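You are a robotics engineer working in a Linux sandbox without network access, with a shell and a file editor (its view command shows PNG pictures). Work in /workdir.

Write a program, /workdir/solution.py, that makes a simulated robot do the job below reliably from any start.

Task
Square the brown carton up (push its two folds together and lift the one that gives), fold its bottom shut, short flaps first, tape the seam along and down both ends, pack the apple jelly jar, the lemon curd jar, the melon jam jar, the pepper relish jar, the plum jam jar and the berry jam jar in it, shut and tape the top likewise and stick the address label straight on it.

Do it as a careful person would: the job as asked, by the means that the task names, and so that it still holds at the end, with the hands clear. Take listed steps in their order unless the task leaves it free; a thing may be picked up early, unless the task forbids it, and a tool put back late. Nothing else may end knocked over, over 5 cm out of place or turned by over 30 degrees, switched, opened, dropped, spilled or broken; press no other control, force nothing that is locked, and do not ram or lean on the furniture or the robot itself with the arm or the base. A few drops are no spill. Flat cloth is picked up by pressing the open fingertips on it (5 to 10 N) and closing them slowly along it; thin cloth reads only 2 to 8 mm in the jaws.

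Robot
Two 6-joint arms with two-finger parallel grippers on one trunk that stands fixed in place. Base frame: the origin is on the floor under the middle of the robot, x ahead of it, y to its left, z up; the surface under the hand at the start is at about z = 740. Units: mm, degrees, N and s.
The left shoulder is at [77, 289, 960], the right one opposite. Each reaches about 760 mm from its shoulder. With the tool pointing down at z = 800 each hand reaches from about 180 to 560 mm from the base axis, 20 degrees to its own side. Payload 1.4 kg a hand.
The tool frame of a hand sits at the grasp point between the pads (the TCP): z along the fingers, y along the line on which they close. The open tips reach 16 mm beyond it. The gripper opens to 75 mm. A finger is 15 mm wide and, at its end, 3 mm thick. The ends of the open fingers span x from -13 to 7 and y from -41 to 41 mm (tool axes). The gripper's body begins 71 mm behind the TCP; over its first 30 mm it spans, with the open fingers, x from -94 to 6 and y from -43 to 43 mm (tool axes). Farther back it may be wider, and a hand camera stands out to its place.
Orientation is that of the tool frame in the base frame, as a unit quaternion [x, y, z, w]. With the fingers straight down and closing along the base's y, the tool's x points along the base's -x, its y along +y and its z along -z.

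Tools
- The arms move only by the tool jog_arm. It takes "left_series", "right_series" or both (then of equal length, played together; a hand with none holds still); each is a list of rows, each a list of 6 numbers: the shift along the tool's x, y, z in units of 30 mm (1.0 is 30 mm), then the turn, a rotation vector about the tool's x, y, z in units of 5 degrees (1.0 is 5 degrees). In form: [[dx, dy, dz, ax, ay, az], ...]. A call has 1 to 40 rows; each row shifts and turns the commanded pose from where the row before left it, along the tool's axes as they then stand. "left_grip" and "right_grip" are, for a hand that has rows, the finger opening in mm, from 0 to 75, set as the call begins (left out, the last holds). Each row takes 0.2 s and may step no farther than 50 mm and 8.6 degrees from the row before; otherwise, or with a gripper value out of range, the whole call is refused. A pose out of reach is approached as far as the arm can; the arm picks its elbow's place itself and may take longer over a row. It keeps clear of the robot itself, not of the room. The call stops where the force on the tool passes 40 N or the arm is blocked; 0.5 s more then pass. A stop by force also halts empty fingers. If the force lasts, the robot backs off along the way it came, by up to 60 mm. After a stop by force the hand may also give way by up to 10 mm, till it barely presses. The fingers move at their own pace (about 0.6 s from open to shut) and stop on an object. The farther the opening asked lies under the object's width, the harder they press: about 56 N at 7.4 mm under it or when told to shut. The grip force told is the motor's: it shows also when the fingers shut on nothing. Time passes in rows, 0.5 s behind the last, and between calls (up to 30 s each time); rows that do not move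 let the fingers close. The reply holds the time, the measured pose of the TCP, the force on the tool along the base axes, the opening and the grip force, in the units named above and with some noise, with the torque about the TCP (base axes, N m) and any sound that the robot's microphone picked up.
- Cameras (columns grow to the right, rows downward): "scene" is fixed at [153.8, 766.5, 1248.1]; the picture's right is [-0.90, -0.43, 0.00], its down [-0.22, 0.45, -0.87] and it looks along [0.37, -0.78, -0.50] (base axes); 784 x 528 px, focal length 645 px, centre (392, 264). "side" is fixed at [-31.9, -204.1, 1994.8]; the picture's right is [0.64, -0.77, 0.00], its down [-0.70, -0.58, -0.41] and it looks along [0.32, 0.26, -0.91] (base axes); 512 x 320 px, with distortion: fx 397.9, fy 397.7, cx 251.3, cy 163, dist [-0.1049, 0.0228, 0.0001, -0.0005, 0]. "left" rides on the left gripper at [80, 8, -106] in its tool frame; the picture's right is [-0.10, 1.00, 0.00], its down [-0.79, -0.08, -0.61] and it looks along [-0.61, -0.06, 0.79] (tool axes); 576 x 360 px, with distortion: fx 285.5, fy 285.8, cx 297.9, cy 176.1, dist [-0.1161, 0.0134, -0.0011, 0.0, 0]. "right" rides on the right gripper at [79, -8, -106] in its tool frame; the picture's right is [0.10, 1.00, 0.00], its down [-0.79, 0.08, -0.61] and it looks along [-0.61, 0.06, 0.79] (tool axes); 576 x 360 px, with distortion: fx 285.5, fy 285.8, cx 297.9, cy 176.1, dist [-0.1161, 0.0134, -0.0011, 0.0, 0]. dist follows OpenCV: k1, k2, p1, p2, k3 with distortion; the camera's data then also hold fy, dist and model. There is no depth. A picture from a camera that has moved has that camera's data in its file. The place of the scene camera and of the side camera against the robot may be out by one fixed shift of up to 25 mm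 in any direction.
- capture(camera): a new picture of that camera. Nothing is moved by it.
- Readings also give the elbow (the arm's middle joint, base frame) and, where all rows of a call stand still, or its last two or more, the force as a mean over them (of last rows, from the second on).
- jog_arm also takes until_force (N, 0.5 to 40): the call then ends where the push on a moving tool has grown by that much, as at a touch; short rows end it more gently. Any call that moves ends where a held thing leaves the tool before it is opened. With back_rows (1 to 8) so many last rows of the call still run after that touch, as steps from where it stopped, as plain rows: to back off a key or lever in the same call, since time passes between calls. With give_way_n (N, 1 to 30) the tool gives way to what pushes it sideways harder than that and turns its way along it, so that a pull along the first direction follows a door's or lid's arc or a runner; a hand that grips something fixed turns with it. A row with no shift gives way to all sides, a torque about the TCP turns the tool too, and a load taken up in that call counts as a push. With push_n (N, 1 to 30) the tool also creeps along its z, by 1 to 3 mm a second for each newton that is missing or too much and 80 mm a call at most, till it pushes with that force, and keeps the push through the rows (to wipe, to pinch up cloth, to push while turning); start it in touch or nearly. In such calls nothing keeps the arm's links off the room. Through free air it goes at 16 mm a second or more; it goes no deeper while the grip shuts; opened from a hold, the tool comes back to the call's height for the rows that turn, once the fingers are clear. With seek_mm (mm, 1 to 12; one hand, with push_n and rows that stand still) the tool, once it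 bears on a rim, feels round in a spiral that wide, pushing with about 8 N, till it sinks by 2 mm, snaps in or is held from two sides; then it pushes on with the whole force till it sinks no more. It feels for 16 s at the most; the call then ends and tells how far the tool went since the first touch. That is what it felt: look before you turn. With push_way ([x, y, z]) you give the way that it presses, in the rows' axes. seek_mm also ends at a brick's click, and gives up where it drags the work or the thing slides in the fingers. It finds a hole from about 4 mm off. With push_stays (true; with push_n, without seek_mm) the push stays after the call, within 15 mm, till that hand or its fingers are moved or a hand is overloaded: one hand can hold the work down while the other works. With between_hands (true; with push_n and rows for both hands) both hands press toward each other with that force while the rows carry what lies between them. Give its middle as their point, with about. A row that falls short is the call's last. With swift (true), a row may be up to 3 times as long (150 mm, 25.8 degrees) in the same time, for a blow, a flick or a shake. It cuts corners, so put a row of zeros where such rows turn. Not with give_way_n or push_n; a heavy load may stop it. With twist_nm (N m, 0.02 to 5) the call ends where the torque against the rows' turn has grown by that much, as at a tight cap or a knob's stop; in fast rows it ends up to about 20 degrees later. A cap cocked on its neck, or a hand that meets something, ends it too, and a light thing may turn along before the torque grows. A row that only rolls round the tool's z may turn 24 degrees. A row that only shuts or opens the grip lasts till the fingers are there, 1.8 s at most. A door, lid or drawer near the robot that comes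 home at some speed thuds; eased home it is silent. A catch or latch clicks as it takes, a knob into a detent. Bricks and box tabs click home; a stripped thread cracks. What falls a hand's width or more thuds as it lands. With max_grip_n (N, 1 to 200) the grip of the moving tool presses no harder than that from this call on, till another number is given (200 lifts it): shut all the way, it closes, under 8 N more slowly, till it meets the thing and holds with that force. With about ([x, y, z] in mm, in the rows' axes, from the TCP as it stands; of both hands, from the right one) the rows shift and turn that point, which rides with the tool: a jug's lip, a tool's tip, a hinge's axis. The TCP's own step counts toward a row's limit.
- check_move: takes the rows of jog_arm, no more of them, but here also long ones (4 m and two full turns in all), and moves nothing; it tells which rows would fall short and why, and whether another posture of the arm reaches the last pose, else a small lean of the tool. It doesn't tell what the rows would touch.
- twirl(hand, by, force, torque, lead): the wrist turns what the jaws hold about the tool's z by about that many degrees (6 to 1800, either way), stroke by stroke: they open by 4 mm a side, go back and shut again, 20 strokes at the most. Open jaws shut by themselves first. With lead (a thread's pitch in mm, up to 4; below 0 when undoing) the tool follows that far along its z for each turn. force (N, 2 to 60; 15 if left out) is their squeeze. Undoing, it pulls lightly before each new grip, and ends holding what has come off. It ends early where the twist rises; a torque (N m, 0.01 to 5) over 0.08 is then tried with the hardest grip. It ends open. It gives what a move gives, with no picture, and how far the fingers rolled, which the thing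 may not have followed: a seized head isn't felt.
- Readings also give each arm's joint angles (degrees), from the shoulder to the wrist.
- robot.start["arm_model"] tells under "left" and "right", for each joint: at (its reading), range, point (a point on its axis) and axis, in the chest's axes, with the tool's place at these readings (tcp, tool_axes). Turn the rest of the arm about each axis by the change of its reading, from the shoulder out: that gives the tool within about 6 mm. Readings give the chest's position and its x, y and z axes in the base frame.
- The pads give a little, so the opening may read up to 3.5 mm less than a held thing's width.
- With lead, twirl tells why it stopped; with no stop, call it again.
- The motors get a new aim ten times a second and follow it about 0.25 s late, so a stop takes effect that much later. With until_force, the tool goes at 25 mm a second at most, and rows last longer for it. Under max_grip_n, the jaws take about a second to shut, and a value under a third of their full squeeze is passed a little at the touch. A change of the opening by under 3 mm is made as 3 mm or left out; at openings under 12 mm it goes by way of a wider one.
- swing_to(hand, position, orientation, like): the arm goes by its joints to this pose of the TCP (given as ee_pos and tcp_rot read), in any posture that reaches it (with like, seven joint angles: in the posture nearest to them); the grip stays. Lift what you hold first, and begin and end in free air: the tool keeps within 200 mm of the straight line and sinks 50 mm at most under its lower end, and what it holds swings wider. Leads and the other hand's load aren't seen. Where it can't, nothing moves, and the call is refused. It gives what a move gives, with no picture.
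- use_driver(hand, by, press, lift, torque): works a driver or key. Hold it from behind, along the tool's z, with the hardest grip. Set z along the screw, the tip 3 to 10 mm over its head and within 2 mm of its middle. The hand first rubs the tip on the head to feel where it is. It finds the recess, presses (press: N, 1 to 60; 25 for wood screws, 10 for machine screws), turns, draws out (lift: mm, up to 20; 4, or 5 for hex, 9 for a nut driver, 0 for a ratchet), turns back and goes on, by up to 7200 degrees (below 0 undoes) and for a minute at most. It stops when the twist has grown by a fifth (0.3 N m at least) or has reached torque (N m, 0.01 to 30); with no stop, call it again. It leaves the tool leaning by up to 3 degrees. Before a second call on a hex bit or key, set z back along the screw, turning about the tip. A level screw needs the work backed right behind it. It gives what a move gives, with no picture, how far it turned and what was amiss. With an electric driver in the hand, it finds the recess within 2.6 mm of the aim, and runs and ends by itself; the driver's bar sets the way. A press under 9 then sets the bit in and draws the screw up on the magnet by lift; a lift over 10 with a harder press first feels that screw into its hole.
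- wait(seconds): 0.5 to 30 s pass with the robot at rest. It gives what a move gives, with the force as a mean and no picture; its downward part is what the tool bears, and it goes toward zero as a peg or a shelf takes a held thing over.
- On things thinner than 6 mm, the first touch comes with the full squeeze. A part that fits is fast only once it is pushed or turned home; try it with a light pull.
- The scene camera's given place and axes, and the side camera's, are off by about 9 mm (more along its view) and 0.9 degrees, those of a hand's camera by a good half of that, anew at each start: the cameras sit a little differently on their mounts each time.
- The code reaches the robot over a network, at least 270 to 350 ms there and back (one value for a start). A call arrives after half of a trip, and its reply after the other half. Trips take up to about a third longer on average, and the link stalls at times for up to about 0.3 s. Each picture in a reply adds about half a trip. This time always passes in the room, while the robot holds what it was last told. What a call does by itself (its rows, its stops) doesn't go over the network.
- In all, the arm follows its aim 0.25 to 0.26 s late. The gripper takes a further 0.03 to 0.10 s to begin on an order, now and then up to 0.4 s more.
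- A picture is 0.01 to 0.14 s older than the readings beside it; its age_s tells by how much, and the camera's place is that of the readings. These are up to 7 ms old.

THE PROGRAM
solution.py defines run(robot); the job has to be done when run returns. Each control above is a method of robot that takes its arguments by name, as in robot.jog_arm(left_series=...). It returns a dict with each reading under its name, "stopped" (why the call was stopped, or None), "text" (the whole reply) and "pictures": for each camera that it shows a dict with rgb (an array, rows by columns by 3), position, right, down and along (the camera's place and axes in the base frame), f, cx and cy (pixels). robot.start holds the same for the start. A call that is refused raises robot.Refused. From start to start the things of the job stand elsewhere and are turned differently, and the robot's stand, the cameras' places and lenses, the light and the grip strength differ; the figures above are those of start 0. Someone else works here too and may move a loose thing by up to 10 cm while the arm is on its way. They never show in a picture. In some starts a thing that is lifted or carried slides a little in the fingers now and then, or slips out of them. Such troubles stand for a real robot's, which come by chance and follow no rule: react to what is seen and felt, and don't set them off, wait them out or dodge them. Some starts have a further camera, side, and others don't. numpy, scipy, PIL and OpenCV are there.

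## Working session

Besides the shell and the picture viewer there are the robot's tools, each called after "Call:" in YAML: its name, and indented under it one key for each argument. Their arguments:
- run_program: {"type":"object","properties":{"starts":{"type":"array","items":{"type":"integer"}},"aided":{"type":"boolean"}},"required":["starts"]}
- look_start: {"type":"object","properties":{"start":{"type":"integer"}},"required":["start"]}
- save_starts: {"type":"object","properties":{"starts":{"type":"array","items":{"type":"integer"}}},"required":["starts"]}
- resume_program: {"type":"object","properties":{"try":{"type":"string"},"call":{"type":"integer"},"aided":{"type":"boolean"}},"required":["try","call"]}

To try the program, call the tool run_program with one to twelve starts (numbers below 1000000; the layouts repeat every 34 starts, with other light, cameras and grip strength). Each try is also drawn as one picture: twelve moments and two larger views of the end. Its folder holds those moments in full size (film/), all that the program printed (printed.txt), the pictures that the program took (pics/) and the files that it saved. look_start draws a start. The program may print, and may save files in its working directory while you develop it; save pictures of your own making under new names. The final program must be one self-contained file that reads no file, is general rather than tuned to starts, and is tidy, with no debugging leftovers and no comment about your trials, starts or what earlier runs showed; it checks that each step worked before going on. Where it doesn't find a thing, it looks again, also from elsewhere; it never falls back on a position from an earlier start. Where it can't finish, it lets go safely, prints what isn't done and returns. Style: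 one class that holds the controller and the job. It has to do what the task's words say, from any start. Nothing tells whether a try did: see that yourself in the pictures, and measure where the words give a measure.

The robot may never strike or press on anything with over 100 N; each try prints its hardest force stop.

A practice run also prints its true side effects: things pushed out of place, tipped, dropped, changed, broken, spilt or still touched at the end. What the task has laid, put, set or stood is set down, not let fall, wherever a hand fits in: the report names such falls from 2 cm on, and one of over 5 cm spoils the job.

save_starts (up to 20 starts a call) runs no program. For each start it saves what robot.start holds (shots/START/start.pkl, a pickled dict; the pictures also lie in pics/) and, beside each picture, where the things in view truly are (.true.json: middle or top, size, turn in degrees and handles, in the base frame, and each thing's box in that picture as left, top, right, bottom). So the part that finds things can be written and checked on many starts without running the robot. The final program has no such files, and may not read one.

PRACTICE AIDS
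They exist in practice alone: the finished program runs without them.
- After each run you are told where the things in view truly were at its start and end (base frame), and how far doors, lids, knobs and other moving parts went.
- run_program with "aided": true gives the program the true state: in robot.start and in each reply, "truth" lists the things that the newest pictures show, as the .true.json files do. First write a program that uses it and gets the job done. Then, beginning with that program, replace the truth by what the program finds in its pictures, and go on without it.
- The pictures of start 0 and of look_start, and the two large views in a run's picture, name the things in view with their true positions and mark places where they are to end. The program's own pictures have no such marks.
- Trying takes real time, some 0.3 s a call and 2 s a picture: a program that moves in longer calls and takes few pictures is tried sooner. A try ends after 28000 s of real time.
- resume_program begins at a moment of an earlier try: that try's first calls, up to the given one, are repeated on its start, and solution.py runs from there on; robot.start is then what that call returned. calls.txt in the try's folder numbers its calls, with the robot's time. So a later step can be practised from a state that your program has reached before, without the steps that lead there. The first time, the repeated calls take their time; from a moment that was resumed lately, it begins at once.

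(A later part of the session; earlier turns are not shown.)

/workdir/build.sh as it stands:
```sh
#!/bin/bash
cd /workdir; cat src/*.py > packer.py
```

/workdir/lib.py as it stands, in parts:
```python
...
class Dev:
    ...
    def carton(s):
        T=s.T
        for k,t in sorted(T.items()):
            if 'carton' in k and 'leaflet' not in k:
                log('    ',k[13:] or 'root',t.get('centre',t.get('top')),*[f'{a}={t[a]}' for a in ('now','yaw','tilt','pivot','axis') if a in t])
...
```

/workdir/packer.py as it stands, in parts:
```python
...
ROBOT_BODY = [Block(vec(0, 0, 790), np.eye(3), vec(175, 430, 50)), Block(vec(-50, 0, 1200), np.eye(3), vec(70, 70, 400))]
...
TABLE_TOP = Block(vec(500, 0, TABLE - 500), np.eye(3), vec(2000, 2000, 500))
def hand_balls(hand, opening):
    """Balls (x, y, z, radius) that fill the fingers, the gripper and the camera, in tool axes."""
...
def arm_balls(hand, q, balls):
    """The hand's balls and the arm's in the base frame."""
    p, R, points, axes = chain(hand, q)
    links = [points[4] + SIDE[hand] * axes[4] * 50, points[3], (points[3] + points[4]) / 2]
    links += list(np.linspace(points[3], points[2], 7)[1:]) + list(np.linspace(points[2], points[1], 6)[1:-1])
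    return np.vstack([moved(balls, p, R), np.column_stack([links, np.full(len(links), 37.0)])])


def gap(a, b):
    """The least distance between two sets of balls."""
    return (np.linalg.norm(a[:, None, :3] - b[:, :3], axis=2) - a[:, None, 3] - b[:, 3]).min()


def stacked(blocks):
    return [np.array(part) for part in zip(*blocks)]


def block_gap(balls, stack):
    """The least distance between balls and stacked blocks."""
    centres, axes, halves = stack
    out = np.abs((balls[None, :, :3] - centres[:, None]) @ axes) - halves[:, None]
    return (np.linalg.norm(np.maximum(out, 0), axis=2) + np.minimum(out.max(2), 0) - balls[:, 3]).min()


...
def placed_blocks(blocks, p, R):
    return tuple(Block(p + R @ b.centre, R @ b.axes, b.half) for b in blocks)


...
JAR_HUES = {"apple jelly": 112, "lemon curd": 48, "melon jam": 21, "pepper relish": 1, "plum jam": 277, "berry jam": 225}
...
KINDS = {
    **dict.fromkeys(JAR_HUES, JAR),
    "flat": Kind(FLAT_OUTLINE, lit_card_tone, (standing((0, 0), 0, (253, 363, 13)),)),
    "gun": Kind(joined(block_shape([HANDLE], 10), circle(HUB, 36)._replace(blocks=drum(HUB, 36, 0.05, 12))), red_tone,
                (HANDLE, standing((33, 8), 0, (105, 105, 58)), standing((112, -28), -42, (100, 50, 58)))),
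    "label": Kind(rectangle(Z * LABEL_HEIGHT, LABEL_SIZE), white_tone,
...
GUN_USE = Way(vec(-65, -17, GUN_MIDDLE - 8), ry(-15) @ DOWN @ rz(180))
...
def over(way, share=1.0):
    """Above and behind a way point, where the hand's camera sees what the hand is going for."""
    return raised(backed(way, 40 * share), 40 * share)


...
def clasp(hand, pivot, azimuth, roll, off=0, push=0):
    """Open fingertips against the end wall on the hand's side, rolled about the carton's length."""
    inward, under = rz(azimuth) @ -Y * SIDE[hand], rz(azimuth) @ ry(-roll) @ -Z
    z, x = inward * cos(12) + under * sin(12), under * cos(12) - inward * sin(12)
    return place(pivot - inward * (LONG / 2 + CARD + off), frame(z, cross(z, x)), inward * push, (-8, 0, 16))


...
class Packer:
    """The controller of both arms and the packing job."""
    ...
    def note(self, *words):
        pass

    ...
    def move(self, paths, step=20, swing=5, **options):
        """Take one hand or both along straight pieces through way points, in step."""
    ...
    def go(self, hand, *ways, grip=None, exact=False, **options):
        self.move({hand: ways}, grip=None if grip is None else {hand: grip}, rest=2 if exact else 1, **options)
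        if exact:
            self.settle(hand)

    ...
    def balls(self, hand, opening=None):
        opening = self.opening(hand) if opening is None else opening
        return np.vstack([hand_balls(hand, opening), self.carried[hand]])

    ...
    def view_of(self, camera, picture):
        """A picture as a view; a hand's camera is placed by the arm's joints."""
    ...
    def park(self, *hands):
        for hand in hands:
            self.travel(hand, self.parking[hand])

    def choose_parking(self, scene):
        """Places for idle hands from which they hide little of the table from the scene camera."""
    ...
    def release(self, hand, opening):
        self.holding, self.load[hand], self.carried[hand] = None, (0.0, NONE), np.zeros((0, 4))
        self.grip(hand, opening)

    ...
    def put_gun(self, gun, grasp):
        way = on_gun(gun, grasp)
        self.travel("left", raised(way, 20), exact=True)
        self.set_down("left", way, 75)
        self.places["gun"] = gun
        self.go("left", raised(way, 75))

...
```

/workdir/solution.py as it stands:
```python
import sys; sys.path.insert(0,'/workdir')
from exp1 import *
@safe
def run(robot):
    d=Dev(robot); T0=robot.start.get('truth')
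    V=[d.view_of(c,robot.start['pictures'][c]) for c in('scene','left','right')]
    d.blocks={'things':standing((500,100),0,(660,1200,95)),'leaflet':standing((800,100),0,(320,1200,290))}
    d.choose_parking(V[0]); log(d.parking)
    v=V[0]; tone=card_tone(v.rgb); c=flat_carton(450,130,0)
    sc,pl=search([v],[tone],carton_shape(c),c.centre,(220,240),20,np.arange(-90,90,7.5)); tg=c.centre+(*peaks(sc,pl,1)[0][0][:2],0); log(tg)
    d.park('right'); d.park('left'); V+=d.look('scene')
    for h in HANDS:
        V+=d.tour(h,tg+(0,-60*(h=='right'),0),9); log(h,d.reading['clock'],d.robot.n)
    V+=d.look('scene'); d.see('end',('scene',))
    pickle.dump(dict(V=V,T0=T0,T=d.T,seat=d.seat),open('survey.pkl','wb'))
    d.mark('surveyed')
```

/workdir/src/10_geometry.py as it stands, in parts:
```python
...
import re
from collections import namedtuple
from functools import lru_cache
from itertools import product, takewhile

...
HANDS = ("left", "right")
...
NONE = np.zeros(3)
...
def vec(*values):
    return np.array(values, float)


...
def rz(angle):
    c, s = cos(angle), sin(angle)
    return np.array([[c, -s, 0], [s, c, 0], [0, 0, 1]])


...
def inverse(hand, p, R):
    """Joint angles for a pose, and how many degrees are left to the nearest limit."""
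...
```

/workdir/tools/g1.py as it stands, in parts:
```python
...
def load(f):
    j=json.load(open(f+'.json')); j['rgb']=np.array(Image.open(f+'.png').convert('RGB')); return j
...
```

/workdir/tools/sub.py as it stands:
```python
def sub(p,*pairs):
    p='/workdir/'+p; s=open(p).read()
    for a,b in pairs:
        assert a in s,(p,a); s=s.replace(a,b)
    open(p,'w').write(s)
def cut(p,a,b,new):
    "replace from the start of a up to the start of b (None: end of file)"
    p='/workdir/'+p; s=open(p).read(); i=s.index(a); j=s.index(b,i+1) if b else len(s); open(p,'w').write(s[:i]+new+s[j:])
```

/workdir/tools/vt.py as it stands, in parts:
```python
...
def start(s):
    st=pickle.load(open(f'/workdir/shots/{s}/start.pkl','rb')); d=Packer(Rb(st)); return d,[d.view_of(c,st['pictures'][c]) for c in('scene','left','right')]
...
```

```bash
cd /workdir; ls runs | tail -30; ls shots/0 shots/0/pics; cat shots/0/pics/*scene*.true.json | head -c 5000
```

```text
064_start0
065_start0
066_start0
067_start0
068_start0
069_start0
070_start0
071_start0
072_start0
073_start0
074_start0
075_start0
076_start0
077_start0
078_start0
079_start0
080_start0
081_start0
082_start0
082_start10
082_start13
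082_start14
082_start19
082_start23
082_start27
082_start3
082_start5
082_start6
082_start8
082_start9
shots/0:
pics
start.pkl

shots/0/pics:
000_left.json
000_left.png
000_left.true.json
000_right.json
000_right.png
000_right.true.json
000_scene.json
000_scene.png
000_scene.true.json
000_side.json
000_side.png
000_side.true.json
{"time_s": 0.0, "things": [{"name": "brown carton", "centre": [380.0, 230.0, 742.0], "size": [210.0, 101.0, 4.0], "yaw": -90.0, "tilt": 0, "foot_top_z": [740.0, 743.0], "box": [332, 366, 473, 460]}, {"name": "apple jelly jar", "centre": [265.0, -85.0, 761.0], "size": [51.0, 51.0, 43.0], "yaw": -99.0, "tilt": 0, "foot_top_z": [740.0, 783.0], "box": [557, 246, 597, 287]}, {"name": "brown carton inside", "top": [335.0, 230.0, 818.0], "size": [198.0, 138.0], "yaw": -90.0}, {"name": "lemon curd jar", "centre": [234.0, -181.0, 761.0], "size": [51.0, 51.0, 43.0], "yaw": -174.0, "tilt": 0, "foot_top_z": [740.0, 783.0], "box": [592, 224, 629, 262]}, {"name": "melon jam jar", "centre": [347.0, -85.0, 761.0], "size": [51.0, 51.0, 43.0], "yaw": -81.0, "tilt": 0, "foot_top_z": [740.0, 783.0], "box": [504, 234, 541, 274]}, {"name": "pepper relish jar", "centre": [356.0, -225.0, 761.0], "size": [51.0, 51.0, 43.0], "yaw": -9.0, "tilt": 0, "foot_top_z": [740.0, 783.0], "box": [525, 198, 558, 233]}, {"name": "plum jam jar", "centre": [450.0, -66.0, 761.0], "size": [51.0, 51.0, 43.0], "yaw": -143.0, "tilt": 0, "foot_top_z": [740.0, 783.0], "box": [437, 225, 471, 264]}, {"name": "berry jam jar", "centre": [552.0, 11.0, 761.0], "size": [51.0, 51.0, 43.0], "yaw": 52.0, "tilt": 0, "foot_top_z": [740.0, 783.0], "box": [356, 232, 390, 272]}, {"name": "address label", "centre": [550.0, -160.0, 815.0], "size": [76.0, 114.0, 0.0], "yaw": -90.0, "tilt": 0, "foot_top_z": [814.0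, 816.0], "box": [381, 166, 461, 195]}, {"name": "brown carton back bottom flap", "centre": [291.0, 80.0, 751.0], "handles": [[261.0, 46.0, 751.0]], "moves": "turns", "axis": [0.0, -1.0, 0.0], "pivot": [329.0, 80.0, 751.0], "now": 0.0, "shut_open": [90.0, 0.0], "box": [472, 282, 574, 385]}, {"name": "brown carton back wall", "centre": [380.0, 80.0, 751.0], "moves": "turns", "axis": [-1.0, 0.0, 0.0], "pivot": [380.0, -25.0, 749.0], "now": 178.0, "shut_open": [90.0, 0.0], "box": [393, 265, 522, 367]}, {"name": "brown carton right bottom flap", "centre": [295.0, 50.0, 744.0], "handles": [[265.0, 74.0, 744.0]], "moves": "turns", "axis": [0.0, 1.0, -0.03], "pivot": [333.0, 50.0, 744.0], "now": -0.0, "shut_open": [90.0, 0.0]}, {"name": "brown carton right wall", "centre": [380.0, 50.0, 744.0], "moves": "turns", "axis": [-1.0, 0.0, 0.0], "pivot": [380.0, 125.0, 743.0], "now": 2.0, "shut_open": [90.0, 0.0]}, {"name": "brown carton front bottom flap", "centre": [291.0, 230.0, 742.0], "handles": [[261.0, 264.0, 742.0]], "moves": "turns", "axis": [0.0, 1.0, 0.0], "pivot": [329.0, 230.0, 742.0], "now": 0.0, "shut_open": [90.0, 0.0], "box": [420, 362, 545, 484]}, {"name": "brown carton back top flap", "centre": [469.0, 80.0, 751.0], "handles": [[499.0, 80.0, 751.0]], "moves": "turns", "axis": [0.0, 1.0, 0.0], "pivot": [431.0, 80.0, 751.0], "now": 0.0, "shut_open": [90.0, 0.0], "box": [343, 254, 454, 342]}, {"name": "brown carton left bottom flap", "centre": [295.0, 260.0, 748.0], "handles": [[265.0, 236.0, 749.0]], "moves": "turns", "axis": [0.0, -1.0, 0.03], "pivot": [333.0, 260.0, 748.0], "now": 0.0, "shut_open": [90.0, 0.0], "box": [417, 366, 529, 480]}]}
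```

View /workdir/start0/pics/000_scene.png

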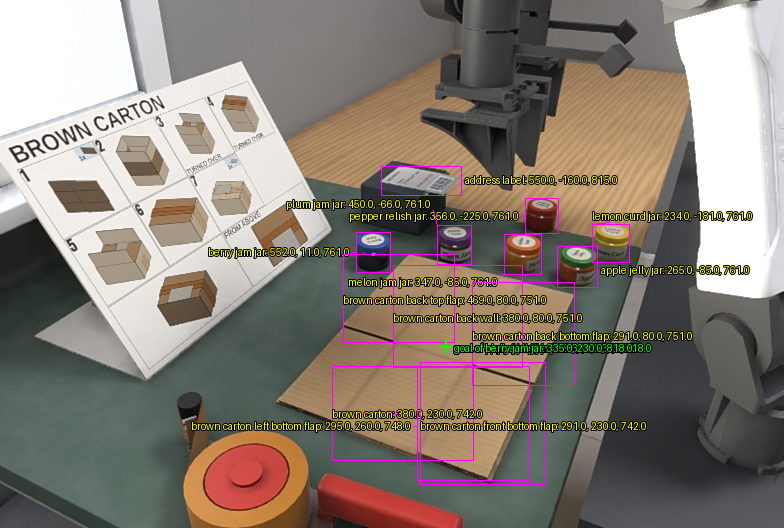

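```bash
cd /workdir; cat tmp/lay.py tmp/scan.py | head -80; python -c "
import pickle,numpy as np
np.set_printoptions(precision=0,suppress=True,linewidth=200)
L=pickle.load(open('tmp/layouts.pkl','rb')); print(type(L)); print(L[0])"; ls runs/082_start0
```

```text
import sys; sys.path.insert(0,'/workdir/tools')
from vt import *
T=pickle.load(open('/workdir/tmp/truth.pkl','rb'))
def layout(s):
    t=T[s]; P={}
    for k in JAR_HUES:
        if k+' jar' in t: P[k]=vec(*t[k+' jar']['centre'][:2],0)
    if 'red tape gun' in t: P['gun']=vec(*t['red tape gun']['centre'][:2],t['red tape gun']['yaw'])
    if 'address label' in t: P['label']=vec(*t['address label']['centre'][:2],wrap(t['address label']['yaw']+90))
    if 'brown carton' in t:
        c=t['brown carton']; P['flat']=np.r_[np.array(c['centre'][:2])+rz(c['yaw'])[:2,0]*75,wrap(c['yaw']+90)]
    for k in t:
        if 'leaflet' in k: P['lf']=np.r_[t[k]['centre'][:2],t[k]['yaw']]
    return P
if __name__=='__main__':
  ims=[]
  for s in range(34):
    P=layout(s); im=np.full((400,460,3),255,np.uint8); k=0.4
    px=lambda p:(int((620-p[1])*k),int((1000-p[0])*k))
    for n,p in P.items():
        if n in KINDS:
            for b in placed_blocks(KINDS[n].solid,vec(*p[:2],0),rz(p[2])):
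                c=np.array([px(b.centre+b.axes@(b.half*[u,v,0])) for u,v in((1,1),(1,-1),(-1,-1),(-1,1))]); cv2.polylines(im,[c],True,(0,0,0),1)
        if n=='flat': cv2.line(im,px(p),px(p+rz(p[2])@[-120,0,0]),(255,0,0),2)
        if n=='lf': cv2.circle(im,px(p),5,(0,0,255),-1)
    for x in (200,400,600): cv2.line(im,px((x,620)),px((x,-530)),(200,200,200),1)
    cv2.line(im,px((0,0)),px((1000,0)),(200,200,200),1)
    for h in HANDS: cv2.circle(im,px(shoulder(h)),12,(0,150,0),1)
    cv2.putText(im,str(s),(5,30),0,1,(0,0,0),2); ims.append(im[40:]); print(s,{n[:3]:p.round().astype(int).tolist() for n,p in P.items() if n not in JAR_HUES},len([n for n in P if n in JAR_HUES]))
  mont(ims,'tmp/m.png',6)
import sys; sys.path.insert(0,'/workdir/tools')
from vt import *
L,R=HANDS
def box(x,y,yaw=0,corner=90,low=0): return resting(Carton(vec(x,y,0),rz(yaw)@np.column_stack([-Y,X,Z]),corner,np.zeros(4),np.full(4,low)))
FX=stacked(FIXTURES)
def room(h,ws,op=0):
    o=[]
    for w in ws:
        q,m=inverse(h,w.p,w.R); b=hand_balls(h,op); o.append(min(m,block_gap(arm_balls(h,q,b)[:-3],FX)/2 if m>0 else 0))
    return min(o)
P={
'nipL':lambda C:room(L,[nip_front(L,C),raised(nip_front(L,C),45)],40),
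'nipR':lambda C:room(R,[nip_front(R,C),raised(nip_front(R,C),45)],40),
'square':lambda C:room(R,[on_flap(sheared(C,58),RIGHT,0,R,52,45,off=30),on_flap(C,RIGHT,0,R,70,45),on_flap(C,RIGHT,60,R,70,32),on_flap(C,RIGHT,120,R,70,25)]),
'left':lambda C:room(L,[on_flap(C,LEFT,0,L,70,45,off=30),on_flap(C,LEFT,60,L,70,28),on_flap(C,LEFT,90,L,72,64,30,15)]),
'both':lambda C:room(R,[on_short_flaps(C,80),on_short_flaps(C,0)],75),
'nipB':lambda C:room(L,[backed(nip_back(C,0),45),nip_back(C,0),nip_back(C,60)],30),
'back':lambda C:room(L,[on_flap(C,BACK,33,L,60,50,58,-15,20),on_flap(C,BACK,90,L,70,22,55,-35)]),
'front':lambda C:room(R,[on_flap(C,FRONT,0,R,60,50,64,20,20),on_flap(C,FRONT,90,R,60,30,55,20)]),
'strad':lambda C:room(R,[on_long_flaps(C,62),on_long_flaps(C,0)],75),
'hold':lambda C:room(R,[on_front_edge(C,60),on_front_edge(C,0)]),
'gunR':lambda C:room(L,[rolling(C,140,90,22),rolling(C,138,10,10),rolling(C,0,100,15)],22),
'gunL':lambda C:room(L,[rolling(C,-130,70,40),rolling(C,-121,8,50),rolling(C,-230,30,30),rolling(C,-260,110,15)],22),
}
Q={**{f'slot{k}':(lambda C,s=s:room(R,into_slot(C,s)[:-1],60)) for k,s in enumerate(SLOTS)},
'lay':lambda C:room(R,[level_hand(within(C,20,32,140),heading(C)+90),level_hand(within(C,130,32,94),heading(C)+90)]),
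'press':lambda C:room(L,[place(within(C,s,32,80),aimed(-70,20,Y)) for s in(-40,38)])}
for low,PP in((0,P),(90,{**P,**Q})):
  print('low',low); print(' '*10,*[f'{k:>6}' for k in PP])
  for x,yaw in((380,0),(410,0),(440,0),(410,-15),(410,15)):
    for y in(-80,-40,0,40): print(f'{x:4d} {y:5d}',*[f'{f(box(x,y,yaw,low=low)):6.0f}' for f in PP.values()])
<class 'dict'>
{'apple jelly': array([265., -85.,   0.]), 'lemon curd': array([ 234., -181.,    0.]), 'melon jam': array([347., -85.,   0.]), 'pepper relish': array([ 356., -225.,    0.]), 'plum jam': array([450., -66.,   0.]), 'berry jam': array([552.,  11.,   0.]), 'label': array([ 550., -160.,    0.]), 'flat': array([380., 155.,   0.]), 'gun': array([420., 446.,   0.]), 'table edge': array([192.,   0.,   0.]), 'leaflet': array([670., 154.,   0.])}
calls.txt
film
film.png
log.txt
pics
printed.txt
solution.py
survey.pkl
surveyed.state
```

```bash
cd /workdir; cat >> src/80_job.py <<'EOF'

    def withdraw(self):
        """Put down or let go of what is held, and take both hands away."""
        if self.holding == "gun":
            self.put_gun(self.places["gun"], GUN_USE)
        for hand in HANDS:
            self.release(hand, max(self.opening(hand), 30))
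            self.go(hand, over(self.way[hand], 0.7))
        self.park(*HANDS)

    def work(self):
        """Do the steps in turn, each with a few tries; tell what is left if one cannot be done."""
        steps, troubles = self.steps(), []
        while steps and len(troubles) < 3:
            try:
                if troubles:
                    self.withdraw()
                steps[0][1]()
                steps, troubles = steps[1:], []
            except (self.Failed, self.robot.Refused) as trouble:
                self.note("TROUBLE", steps[0][0], trouble)
                troubles.append(trouble)
        if steps:
            print(f"Stopped: {troubles[-1]}. Not done: " + "; ".join(text for text, _ in steps) + ".")
            with suppress(self.Failed, self.robot.Refused):
                self.withdraw()


def run(robot):
    Packer(robot).work()
EOF
python - <<'EOF'
import sys; sys.path.insert(0,'tools')
from sub import *
sub('src/10_geometry.py',("from collections import namedtuple\n","from collections import namedtuple\nfrom contextlib import suppress\n"))
EOF
./build.sh
cat > tools/fake.py <<'EOF'
"""Offline check of the planners: perfect robot, places known."""
import sys,pickle,time,traceback; sys.path.insert(0,'/workdir')
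from packer import *
np.set_printoptions(precision=0,suppress=True,linewidth=200)
LAY=pickle.load(open('/workdir/tmp/layouts.pkl','rb'))
class Rb:
    class Refused(Exception): pass
    def __init__(s,st): s.start=st
class Fake(Packer):
    def __init__(s,n,verbose=False):
        s.q={}; s.op={h:75. for h in HANDS}; s.n=n; s.verbose=verbose
        st=pickle.load(open(f'/workdir/shots/{n}/start.pkl','rb')); super().__init__(Rb(st))
        s.rowsum=0; s.calls=0; s.pics=0; s.worst={}
    def joints(s,h):
        return s.q[h] if h in s.q else super().joints(h)
    def pose(s,h): return s.way[h][:2] if h in s.way else super().pose(h)
    def opening(s,h): return s.op[h]
    def low(s,k,v):
        if v<s.worst.get(k,(1e9,))[0]: s.worst[k]=(v,[f.name+':'+str(f.lineno) for f in traceback.extract_stack()[::-1] if f.filename.endswith('packer.py') and f.name not in('move','go','play','aims_along','feel')][:2])
    def aims_along(s,h,ways):
        s.pend=getattr(s,'pend',{}); s.pend[h]=list(ways); return super().aims_along(h,ways)
    def play(s,aims,grip=None,rest=1):
        s.calls+=1; s.rowsum+=max(map(len,aims.values()))+rest; pend=getattr(s,'pend',{}); s.pend={}
        for h,o in (grip or {}).items(): s.op[h]=o
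        for h in aims: s.q[h]=s.meant[h]
        n=max([len(w) for w in pend.values()]+[0])
        for k in range(0,n,2):
            W={h:(pend[h][min(k,len(pend[h])-1)] if h in pend else s.way[h]) for h in HANDS}; A={}
            for h in HANDS:
                q,m=inverse(h,*W[h][:2]); A[h]=arm_balls(h,q,s.balls(h))
                if h in pend:
                    s.low('reach',m)
                    s.low('body',block_gap(A[h][:-3],stacked(ROBOT_BODY)))
                    for name,(x,y,yaw) in s.places.items():
                        if name in(s.holding,'flat','table edge',getattr(s,'target',None)): continue
                        s.low(name if name not in JAR_HUES else 'jar',block_gap(A[h][:-3],stacked(placed_blocks(KINDS[name].solid,vec(x,y,0),rz(yaw)))))
            s.low('arms',gap(A['left'],A['right']))
    def settle(s,*h): s.calls+=1; s.rowsum+=3
    def look(s,*c): s.pics+=len(c); return []
    def locate(s,name,views,reach): s.target=name; return True
    def fitted(s,views,guess,reach): return guess,1.
    def take(s,hand,name,width,weight=0,centre=NONE,balls=()):
        s.op[hand]=width; s.holding,s.load[hand],s.carried[hand]=name,(weight,centre),np.reshape(balls,(-1,4))
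    def feel(s,ways,tries=2):
        s.move({h:[w] for h,w in ways.items()},step=5); return dict.fromkeys(ways,0.)
    def survey(s):
        s.choose_parking(s.view_of("scene",s.robot.start["pictures"]["scene"])); s.park(*HANDS)
        s.places={k:v.copy() for k,v in LAY[s.n].items()}
def check(n,verbose=False,upto=None):
    d=Fake(n,verbose); out=[]; t0=time.process_time()
    for text,step in d.steps()[:upto]:
        d.worst={}; t=time.process_time(); c=d.calls
        try: step()
        except d.Failed as e:
            out.append(f'   FAILED {text}: {e} '+str([f.name+':'+str(f.lineno) for f in traceback.extract_tb(e.__traceback__)][1:])); break
        finally:
            bad={k:(round(v),w) for k,(v,w) in d.worst.items() if v<{'reach':2,'arms':-3,'body':3}.get(k,3)}
            if bad or verbose: out.append(f'   {text}: cpu {time.process_time()-t:.0f} calls {d.calls-c} {bad} '+(f'carton {d.carton.centre}' if d.carton and verbose else ''))
    print(n,f'cpu {time.process_time()-t0:.0f} calls {d.calls} rows {d.rowsum} pics {d.pics}',*out,sep='\n',flush=True)
    return d
if __name__=='__main__':
    a=[x for x in sys.argv[1:] if x!='-v']; upto=None
    if a and a[0].startswith('u'): upto=int(a.pop(0)[1:])
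    for n in map(int,a): check(n,'-v' in sys.argv,upto)
EOF
time python tools/fake.py -v 0
```

```text
0
cpu 90 calls 474 rows 5316 pics 79
   find the things: cpu 0 calls 2 {} 
   move the jars aside: cpu 7 calls 66 {} 
   square the carton up: cpu 9 calls 22 {'label': (0, ['square_up:1566'])} carton [490. 105. 808.]
   stand the carton up: cpu 2 calls 10 {} carton [389. -60. 866.]
   lay the tape gun ready: cpu 6 calls 14 {} carton [389. -60. 866.]
   fold the bottom's right flap: cpu 3 calls 14 {} carton [400. -20. 866.]
   fold the bottom's left flap: cpu 3 calls 14 {} carton [400. -20. 866.]
   fold the bottom's back flap: cpu 2 calls 19 {} carton [400. -20. 866.]
   fold the bottom's front flap: cpu 2 calls 16 {'arms': (-7, ['fold_front_flap:1688'])} carton [400. -20. 866.]
   tack the bottom: cpu 2 calls 19 {} carton [400. -20. 866.]
   tape the bottom: cpu 2 calls 30 {} carton [400. -20. 866.]
   tip the carton over: cpu 4 calls 9 {} carton [380. -20. 819.]
   set the carton upright: cpu 22 calls 9 {'reach': (-10, ['carry_between_hands:1816', 'quarter_turn:1828'])} carton [380. -20. 794.]
   place the carton for packing: cpu 3 calls 3 {} carton [380. -20. 794.]
   pack the jars: cpu 9 calls 97 {} carton [380. -20. 794.]
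   place the carton for shutting: cpu 2 calls 3 {} carton [380. -20. 794.]
   fold the top's right flap: cpu 1 calls 12 {} carton [380. -20. 794.]
   fold the top's left flap: cpu 1 calls 12 {} carton [380. -20. 794.]
   fold the top's back flap: cpu 1 calls 19 {} carton [380. -20. 794.]
   fold the top's front flap: cpu 2 calls 16 {'arms': (-7, ['fold_front_flap:1688'])} carton [380. -20. 794.]
   tack the top: cpu 1 calls 19 {} carton [380. -20. 794.]
   tape the top: cpu 2 calls 30 {} carton [380. -20. 794.]
   put the tape gun back: cpu 1 calls 13 {} carton [380. -20. 794.]
   FAILED make room for the label: the left hand cannot reach its place ['make_room_for_label:1868', 'shift:1845', 'carry_between_hands:1814', 'travel:1084', 'require:892']
   make room for the label: cpu 4 calls 6 {} carton [380. -20. 794.]
real	1m31.417s
user	1m31.124s
sys	0m0.420s
```

```bash
cd /workdir; cat runs/069_start0/solution.py; echo ------; cat runs/070_start0/solution.py; echo -----; cat runs/070_start0/log.txt | cut -c1-250 | tail -30; echo; cat exp1.py
```

```text
import sys; sys.path.insert(0,'/workdir')
from exp1 import *
@safe
def run(robot):
    d=Dev(robot,'065_start0/flip0')
    for k,(b0,b1,half) in enumerate(((62,-28,(126.5,53.5,77)),(62,-28,None))):
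        d.see('look',('scene','side')); c,e,n,a=boxof(d); e=unit(e*[1,1,0]); log(c,e,a)
        P=c-n*15 if k==0 else c-a*22
        pts=np.array([c+n*i*77+a*j for i in(-1,1) for j in(53.5,-126.5)])-P; m=cross(Z,e); pts=np.column_stack([pts@m,pts[:,2]])
        d.move({h:[sq(h,P+Z*20,e,b0/2,off=35),sq(h,P,e,b0,off=20)] for h in HANDS},grip={L:50,R:50}); d.settle(L,R)
        d.move({h:[sq(h,P,e,b0,off=5),sq(h,P,e,b0,F=8,off=1)] for h in HANDS},step=4); d.see('squeeze'); log([(d.point(h)-P,force(d,h)) for h in HANDS])
        Q=vec(440,0,0)
        def at(t,up,F=8,off=1):
            az=atan(e[1],e[0])*(1-t)-90*t; M=P*(1-t)+Q*t; M[2]=740+up-(pts[:,1]*cos(90*t)-pts[:,0]*sin(90*t)).min()
            return {h:[sq(h,M,rz(az)[:,0],b0+(b1-b0)*t,F=F,off=off)] for h in HANDS}
        def seq(*l): return {h:sum((x[h] for x in l),[]) for h in HANDS}
        d.move(at(0,12),step=6); d.see('up')
        for t0 in (0,.5):
            d.move(seq(*[at(t,12) for t in np.arange(.1,.55,.1)+t0]),step=8,swing=3); d.see(t0+.5); log([(d.point(h),force(d,h)) for h in HANDS])
        d.move(at(1,-3),step=4); d.see('down')
        d.move(seq(at(1,-2,0,4),at(1,0,0,20),at(1,30,0,40)),step=8); d.see('free'); d.mark(f'flip{k+1}')
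------
import sys; sys.path.insert(0,'/workdir')
from exp1 import *
@safe
def run(robot):
    d=Dev(robot,'069_start0/flip1')
    for k,(b0,b1) in ((1,(58,-32)),):
        d.see('look',('scene','side')); c,e,n,a=boxof(d); e=unit(e*[1,1,0]); log(c,e,a)
        P=c-n*15 if k==0 else c-a*22
        pts=np.array([c+n*i*77+a*j for i in(-1,1) for j in(53.5,-126.5)])-P; m=cross(Z,e); pts=np.column_stack([pts@m,pts[:,2]])
        d.move({h:[sq(h,P+Z*20,e,b0/2,off=35),sq(h,P,e,b0,off=20)] for h in HANDS},grip={L:50,R:50}); d.settle(L,R)
        d.move({h:[sq(h,P,e,b0,off=5),sq(h,P,e,b0,F=8,off=1)] for h in HANDS},step=4); d.see('squeeze'); log([(d.point(h)-P,force(d,h)) for h in HANDS])
        Q=vec(400,50,0)
        def at(t,up,F=8,off=1):
            s=min(1,2*t); az=atan(e[1],e[0])*(1-s)-90*s; M=P*(1-s)+Q*s; M[2]=740+up-(pts[:,1]*cos(90*t)-pts[:,0]*sin(90*t)).min()
            return {h:[sq(h,M,rz(az)[:,0],b0+(b1-b0)*t,F=F,off=off)] for h in HANDS}
        def seq(*l): return {h:sum((x[h] for x in l),[]) for h in HANDS}
        d.move(at(0,12),step=6); d.see('up')
        for t0 in (0,.5):
            d.move(seq(*[at(t,12) for t in np.arange(.1,.55,.1)+t0]),step=8,swing=3); d.see(t0+.5); log([(d.point(h),force(d,h)) for h in HANDS])
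        d.move(at(1,-3),step=4); d.see('down')
        d.move(seq(at(1,-2,0,4),at(1,0,0,20),at(1,60,0,40)),step=8); d.see('free')
        d.move({h:[place([380,50+SIDE[h]*260,960],tl(h,10))] for h in HANDS}); d.see('up',('scene','side')); d.mark(f'flip{k+1}')
-----
resumed 069_start0/flip1 drift [array([0., 0., 0.]), array([ 0. , -0.2,  0. ])]
T look root=[443.0, -2.0, 895.0] yaw=-92.0 tilt=180 bbf=90 fbf=90 ftf=-0 lbf=90 ltf=-0 lw=87 rbf=90 rtf=1 rw=87
[442.3  -5.1 818.7] [-0. -1.  0.] [ 1. -0. -0.]
T squeeze root=[445.0, -2.0, 896.0] yaw=-94.0 tilt=180 bbf=90 btf=1 bw=93 fbf=90 lbf=90 ltf=-0 lw=87 rbf=90 rtf=1 rw=87
[(array([ 12.4, 113.9,  -1.4]), array([  0.1, -11. ,  -1.1])), (array([  -4.4, -109.9,   -3.1]), array([ 0.1,  6.5, -0.3]))]
T up root=[446.0, -3.0, 901.0] yaw=-94.0 tilt=178 bbf=90 btf=1 bw=93 fbf=90 lbf=90 ltf=-0 lw=87 rbf=90 rtf=1 rw=87
T 0.5 root=[473.0, 51.0, 901.0] yaw=-93.0 tilt=136 bbf=90 btf=1 bw=93 fbf=90 lbf=90 ltf=-0 lw=87 rbf=90 rtf=1 rw=87
[(array([406.3, 162.4, 851.4]), array([-0.3, -8.2,  1.3])), (array([403.2, -61. , 858.5]), array([-0.7,  5.9,  0.4]))]
T 1.0 root=[480.0, 49.0, 812.0] yaw=-91.0 tilt=93 bbf=90 btf=1 bw=93 fbf=90 lbf=90 ltf=-0 lw=87 rbf=90 rtf=1 rw=87
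[(array([400.8, 162. , 818.8]), array([-0.7, -8.6,  1.3])), (array([405.4, -61.3, 829.5]), array([-3.8,  4.2, -0.5]))]
T down root=[480.0, 48.0, 800.0] yaw=-91.0 tilt=91 bbf=90 btf=1 bw=93 fbf=90 lbf=90 ltf=-0 lw=87 rbf=90 rtf=1 rw=87
   UNREACH left [397.6 203.8 834.5] [  -8.3   55.4   88.    89.4   17.6 -111.9] -1
T free root=[479.0, 48.0, 792.0] yaw=-92.0 tilt=89 btf=1 bw=93 fbf=90 ftf=-0 lbf=90 ltf=-0 lw=87 rbf=90 rtf=1 rw=87
   UNREACH left [396.  222.  877.7] [ -10.9   45.9   90.4   89.1   20.  -102.8] -1
T up root=[479.0, 48.0, 792.0] yaw=-92.0 tilt=89 btf=1 ftf=-0 ltf=-0 lw=87 rtf=1 rw=87
MARK flip2 call 527 t 915.0

from dev import *
L,R=HANDS
def tl(h,t,x=380): return rx(-SIDE[h]*t)@ry(-np.interp(x,[400,520],[0,25]))@DOWN
def feel(d,hands,force,tries=3):
    """press with force, re-anchoring on the measured point"""
    for i in range(tries):
        ws={}
        for h in hands:
            w=d.way[h]; f=np.array(force[h],float); u=unit(f); p=w.p+w.R@w.at
            ws[h]=[place(p+u*((d.point(h,w.at)-p)@u),w.R,f,w.at)]
        d.move(ws)
    return {h:d.point(h,d.way[h].at) for h in hands}
def opencarton(d,x,yA):
    y={L:yA,R:yA-360}; O={h:tl(h,18,x) for h in HANDS}
    d.swing({h:place([x,y[h]+SIDE[h]*14,815],O[h]) for h in HANDS},grip={L:0,R:0})
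    d.move({h:[place([x,y[h]+SIDE[h]*14,755],O[h])] for h in HANDS},step=12); d.settle(L,R)
    d.move({h:[place([x,y[h]+SIDE[h]*14,740],O[h],[0,0,-3])] for h in HANDS},step=5)
    P=feel(d,HANDS,{h:[0,0,-3] for h in HANDS},2)
    for h in HANDS: d.error[h][BASE][2]+=740-P[h][2]; log(d.error[h][BASE])
    d.move({h:[place([x,y[h]+SIDE[h]*14,744],O[h]),place([x,y[h]+SIDE[h]*2,743],O[h],[0,-SIDE[h]*4,0])] for h in HANDS},step=4)
    P=feel(d,HANDS,{h:[0,-SIDE[h]*5,0] for h in HANDS},1); y0={h:P[h][1] for h in HANDS}; log(y0)
    def at(th,F):
        s=np.interp(th,[55,90],[0,70]); t=np.interp(th,[60,90],[18,34]); up=np.interp(th,[45,58],[0,12])
        return {L:[place([x,y0[L]-s-up*cos(th)/max(sin(th),.5),743+up],tl(L,t,x),[0,-F,0])],R:[place([x,y0[R]-s+150*(1-cos(th)),743+148*sin(th)-np.interp(th,[50,90],[0,14])],tl(R,np.interp(th,[50,90],[18,28]),x),[0,F,0])]}
    for F,th in ((11.5,0),(11.5,10),(10,20),(6,35),(4,50),(3,58),(3,70),(3,80),(3,94)): d.move(at(th,F),step=5); th>15 and d.see(th)
    w=d.way[R]; p=w.p+w.R@TIP
    d.move({R:[place(p+[0,-45,-5],w.R),place(p+[0,-110,-25],w.R),place(p+[0,-150,-25],w.R),place(p+[0,-150,60],w.R)],L:[d.shifted(L,[0,0,0]),d.shifted(L,[0,0,0]),d.shifted(L,[0,30,10]),d.shifted(L,[0,60,80])]},step=5); d.see('free')
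def jarR(h,P,tilt,roll=0):
    v=P-shoulder(h); return rz(atan(v[1],v[0]))@ry(-tilt)@DOWN@rz(roll)
def movejar(d,h,P,Q,tilt,roll=0):
    P=vec(*P[:2],764); Q=vec(*Q[:2],766); O=jarR(h,P,tilt,roll); O2=jarR(h,Q,tilt,roll); at=vec(-3,0,4)
    d.swing({h:place(P+Z*80,O,at=at)},grip={h:75}); d.go(h,place(P+Z*45,O,at=at),exact=True); d.go(h,place(P,O,at=at),step=10)
    log('jar',d.grip(h,40),d.reading[h+'_grasp_force']); d.holding=h; f0=np.array(d.reading[h+'_ft_force'])
    d.load[h]=(1.2,at); d.go(h,place(P+Z*80,O,at=at)); log(f0,d.reading[h+'_ft_force'],d.pose(h)[0]-d.way[h].p)
    d.swing({h:place(Q+Z*80,O2,at=at)}); d.go(h,place(Q+Z*15,O2,at=at)); d.load[h]=(0,at); d.go(h,place(Q-Z*3,O2,at=at),step=5); d.holding=None
    d.grip(h,75); d.go(h,place(Q+Z*80,O2,at=at))

def force(d,h):
    "force at the tool point from the servo lag"
    q=d.joints(h); tau=(d.aim[h]-q-FRICTION*d.sense[h])/GIVE; at=d.way[h].at
    J=np.array([torques(h,q,f,at) for f in np.eye(3)]).T; W=GIVE/FRICTION
    return np.linalg.lstsq(J*W[:,None],tau*W,rcond=None)[0]
def aimed(az,t,x):
    "tool z tilted t toward az, tool x as near as may be to x"
    z=rz(az)@ry(-t)@(-Z); return frame(z,cross(z,x))
def boxof(d):
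    o,F,th=tube(d.T); e,n,a=F.T; s=cos(th)*e+sin(th)*n
    return o+105*e+75*s,e,n,a
CORE=vec(-3,0,13)
def flapway(c,out,a,half,h,phi,O,r=62,side=NONE,F=0,off=0):
    "tip on the outer face of the flap hinged at c+out*half+a*h"
    u=a*cos(phi)-out*sin(phi); w=-out*cos(phi)-a*sin(phi)
    return place(c+out*half+a*h+side+u*r-w*(9+off),O,w*F,at=CORE)
def gunway(d,h,p,az,lam,F=NONE): return place(p,gunR(az,lam)@d.gunR.T,F,d.roller)
def gunlog(d,h,c,e,n,a):
    p,O=d.pose(h); t=d.T.get('red tape gun'); r=d.point(h,d.roller)-c; s=f'      roller {np.array([-r@e,r@n,r@a])} F {force(d,h)}'
    if t and t['fresh']:
        q,G=gun_true(d.T,O@d.gunR); r=q-c; s+=f' true {np.array([-r@e,r@n,r@a])} lam {atan(G[:,0]@e,-G[:,0]@a):.0f} side {G[:,0]@n*57:.0f} op {d.opening(h)}'
    log(s)
def gunfix(d,h):
    "aided: take the true grasp"
    d.cap('scene'); p,O=d.pose(h); q,G=gun_true(d.T,O@d.gunR); w=d.way[h]; d.roller=O.T@(q-p); d.gunR=O.T@G; d.way[h]=w._replace(at=d.roller)
def lean_on(d,h,way,tries=1,step=4):
    "go to a way point and take the depth along its force from where the hand is"
    d.go(h,way,step=step)
    for _ in range(tries):
        u=unit(way.force); dep=(d.point(h,way.at)-way.p-way.R@way.at)@u; way=way._replace(p=way.p+u*dep); d.go(h,way,step=step)
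    return way
def sq(h,P,e,beta,al=12,F=0,off=0):
    n=cross(Z,e); u=-Z*cos(beta)+n*sin(beta); i=e*SIDE[h]; z=i*cos(al)+u*sin(al); x=-i*sin(al)+u*cos(al)
    return place(P-i*(109+off),np.column_stack([x,cross(z,x),z]),i*F,at=vec(-8,0,16))
JAT=vec(-3,0,0)
def pickjar(d,h,P,t,others,z=777):
    best=None
    for az in range(-180,180,10):
        O=lean(az,t); w=place(vec(*P[:2],z),O,at=JAT); m=min(margin(h,[w,place(vec(*P[:2],z+60),O,at=JAT)]),20)
        g=min([gap(moved(hand_balls(h,75),w.p,O),np.array([[o[0],o[1],762,30]])) for o in others]+[20])
        sc=min(m,g)-abs(wrap(az-60))/100
        if best is None or sc>best[0]: best=(sc,az,O)
    sc,az,O=best; log('pick',P,t,az,round(sc)); P=vec(*P[:2],z)
    d.travel(h,place(P+Z*50,O,at=JAT),grip=75,exact=True); d.go(h,place(P,O,at=JAT),step=10,exact=True)
    log('jar',d.grip(h,40)); d.holding=h; d.load[h]=(2.5,JAT); d.carried[h]=np.array([[*(JAT+O.T@Z*-16),33]]); d.go(h,place(P+Z*70,O,at=JAT))

def world(d,top=252/2+53.5,but=()):
    d.blocks={'feeder':standing((576,-159),-90,(120,118,80)),'leaflet':standing((760,150),0,(220,440,270)),'gun':standing((400,452),0,(320,130,62))}
    for k,t in d.T.items():
        if 'jar' in k and k not in but: d.blocks[k]=standing(t['centre'],0,(50,50,44))
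    c,e,n,a=boxof(d); d.blocks['box']=standing(c,atan(e[1],e[0]),(220,160,top))
def flat(az,p,side=1):
    "fingers closing in the vertical plane; camera to the left (side=1)"
    z=rz(az)@ry(p)@X; x=rz(az)@Y*side; return np.column_stack([x,cross(z,x),z])

def pickjar2(d,h,key,t,z=772):
    P=np.array(d.T[key]['centre']); best=None; cl=d.clearance(h,75,but=[key])
    for az in range(-180,180,10):
        O=lean(az,t); ws=[place(vec(*P[:2],zz),O,at=JAT) for zz in (z,z+70)]; m=min(margin(h,ws),20)
        if m<3: continue
        g=min(min(cl(inverse(h,w.p,w.R)[0]) for w in ws),20); sc=min(m,g)-abs(wrap(az-60))/100
        if best is None or sc>best[0]: best=(sc,az,O)
    sc,az,O=best; log('pick',P,t,az,round(sc)); P=vec(*P[:2],z)
    d.travel(h,place(P+Z*50,O,at=JAT),grip=75,exact=True); d.go(h,place(P,O,at=JAT),step=10,exact=True)
    log('jar',d.grip(h,40)); d.holding=h; d.load[h]=(2.5,JAT); d.carried[h]=np.array([[*(JAT+O.T@Z*-12),33]]); d.go(h,place(P+Z*70,O,at=JAT))
```

```bash
cd /workdir; cat > tmp/t.py <<'EOF'
import sys; sys.path.insert(0,'/workdir')
from packer import *
BODY=stacked(ROBOT_BODY+[TABLE_TOP])
def m(h,w):
    q,mm=inverse(h,w.p,w.R)
    return min(mm, block_gap(arm_balls(h,q,hand_balls(h,50))[:-3],BODY)/2 if mm>0 else 0)
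for z in (815,850):
  for roll in (-45,-30,0,30,60,90,120,150,180):
    print('z',z,'roll',roll)
    for x in (360,400,440,480):
        print('   ',x,*[f"{min(m(h,clasp(h,vec(x,y,z),0,roll,off)) for h in HANDS for off in (0,25)):5.0f}" for y in range(-100,201,40)])
EOF
python tmp/t.py | head -100
```

```text
z 815 roll -45
    360   -14    -6     3     3    -6   -14   -20   -26
    400   -22   -14    -3    -3   -14   -22   -28   -36
    440   -33   -24   -13   -13   -24   -33   -44   -54
    480   -49   -44   -31   -31   -44   -49   -52   -54
z 815 roll -30
    360    -9    -1    -1    -1    -1    -9   -14   -20
    400   -13    -4    -1    -1    -4   -13   -21   -28
    440   -22   -11    -1    -1   -11   -22   -31   -42
    480   -40   -23    -6    -6   -23   -40   -48   -51
z 815 roll 0
    360   -31   -18    -3    -3   -18   -31   -39   -43
    400   -28   -15    -3    -3   -15   -28   -36   -41
    440   -25   -11    -3    -3   -11   -25   -33   -39
    480   -22    -9    -3    -3    -9   -22   -31   -37
z 815 roll 30
    360   -60   -40     1     1   -40   -60   -60   -52
    400   -55   -33     3     3   -33   -55   -60   -56
    440   -49   -27     3     3   -27   -49   -62   -59
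    480   -45   -21     3     3   -21   -45   -58   -61
z 815 roll 60
    360   -37   -52   -13   -13   -52   -37   -21   -15
    400   -48   -57    -1    -1   -57   -48   -26   -18
    440   -59   -43     6     6   -43   -59   -31   -21
    480   -53   -31     7     7   -31   -53   -37   -25
z 815 roll 90
    360   -38   -43   -44   -44   -43   -38   -33   -27
    400   -28   -32   -33   -33   -32   -28   -24   -19
    440   -19   -22   -22   -22   -22   -19   -21   -26
    480   -27   -13   -13   -13   -13   -27   -30   -35
z 815 roll 120
    360   -50  -110   -90   -90  -110   -50   -44   -37
    400   -47  -123   -77   -77  -123   -47   -36   -32
    440   -65  -104   -65   -65  -104   -65   -47   -43
    480  -100   -87   -54   -54   -87  -100   -62   -57
z 815 roll 150
    360   -55  -119  -107  -107  -119   -55   -47   -40
    400   -57  -121   -95   -95  -121   -57   -47   -45
    440   -71  -106   -84   -84  -106   -71   -61   -60
    480   -97   -91   -73   -73   -91   -97   -82   -82
z 815 roll 180
    360   -58   -71  -116  -116   -71   -58   -48   -45
    400   -61  -111  -105  -105  -111   -61   -56   -58
    440   -76   -98   -92   -92   -98   -76   -79   -78
    480   -96  -101   -75   -75  -101   -96   -87   -82
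z 850 roll -45
    360   -17   -11    -0    -0   -11   -17   -23   -29
    400   -25   -18    -7    -7   -18   -25   -32   -39
    440   -36   -27   -16   -16   -27   -36   -45   -58
    480   -53   -48   -33   -33   -48   -53   -56   -58
z 850 roll -30
    360   -11    -2     8     8    -2   -11   -18   -24
    400   -17    -8     7     7    -8   -17   -24   -31
    440   -25   -15    -0    -0   -15   -25   -34   -44
    480   -41   -27   -10   -10   -27   -41   -52   -55
z 850 roll 0
    360   -31   -18     6     6   -18   -31   -39   -43
    400   -28   -15     9     9   -15   -28   -36   -41
    440   -25   -11    10    10   -11   -25   -33   -39
    480   -22    -9    10    10    -9   -22   -31   -38
z 850 roll 30
    360   -60   -40     1     1   -40   -60   -60   -52
    400   -55   -33     5     5   -33   -55   -60   -56
    440   -49   -27     8     8   -27   -49   -62   -59
    480   -45   -21     9     9   -21   -45   -58   -61
z 850 roll 60
    360   -37   -52    -4    -4   -52   -37   -21   -15
    400   -48   -57     6     6   -57   -48   -26   -18
    440   -59   -43     6     6   -43   -59   -31   -21
    480   -53   -31     7     7   -31   -53   -37   -25
z 850 roll 90
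    360   -34   -38   -40   -40   -38   -34   -29   -23
    400   -24   -27   -28   -28   -27   -24   -20   -21
    440   -21   -17   -18   -18   -17   -21   -24   -28
    480   -29    -9    -9    -9    -9   -29   -32   -37
z 850 roll 120
    360   -48  -110   -90   -90  -110   -48   -41   -35
    400   -48  -123   -76   -76  -123   -48   -34   -33
    440   -66  -104   -64   -64  -104   -66   -47   -43
    480  -101   -87   -53   -53   -87  -101   -62   -56
z 850 roll 150
    360   -54  -119  -108  -108  -119   -54   -46   -39
    400   -57  -121   -96   -96  -121   -57   -47   -45
    440   -70  -107   -85   -85  -107   -70   -60   -58
    480   -99   -93   -74   -74   -93   -99   -75   -79
z 850 roll 180
    360   -57   -71  -117  -117   -71   -57   -47   -45
    400   -59  -113  -106  -106  -113   -59   -54   -55
    440   -73  -100   -94   -94  -100   -73   -69   -79
    480   -95   -95   -81   -81   -95   -95   -90   -85
```

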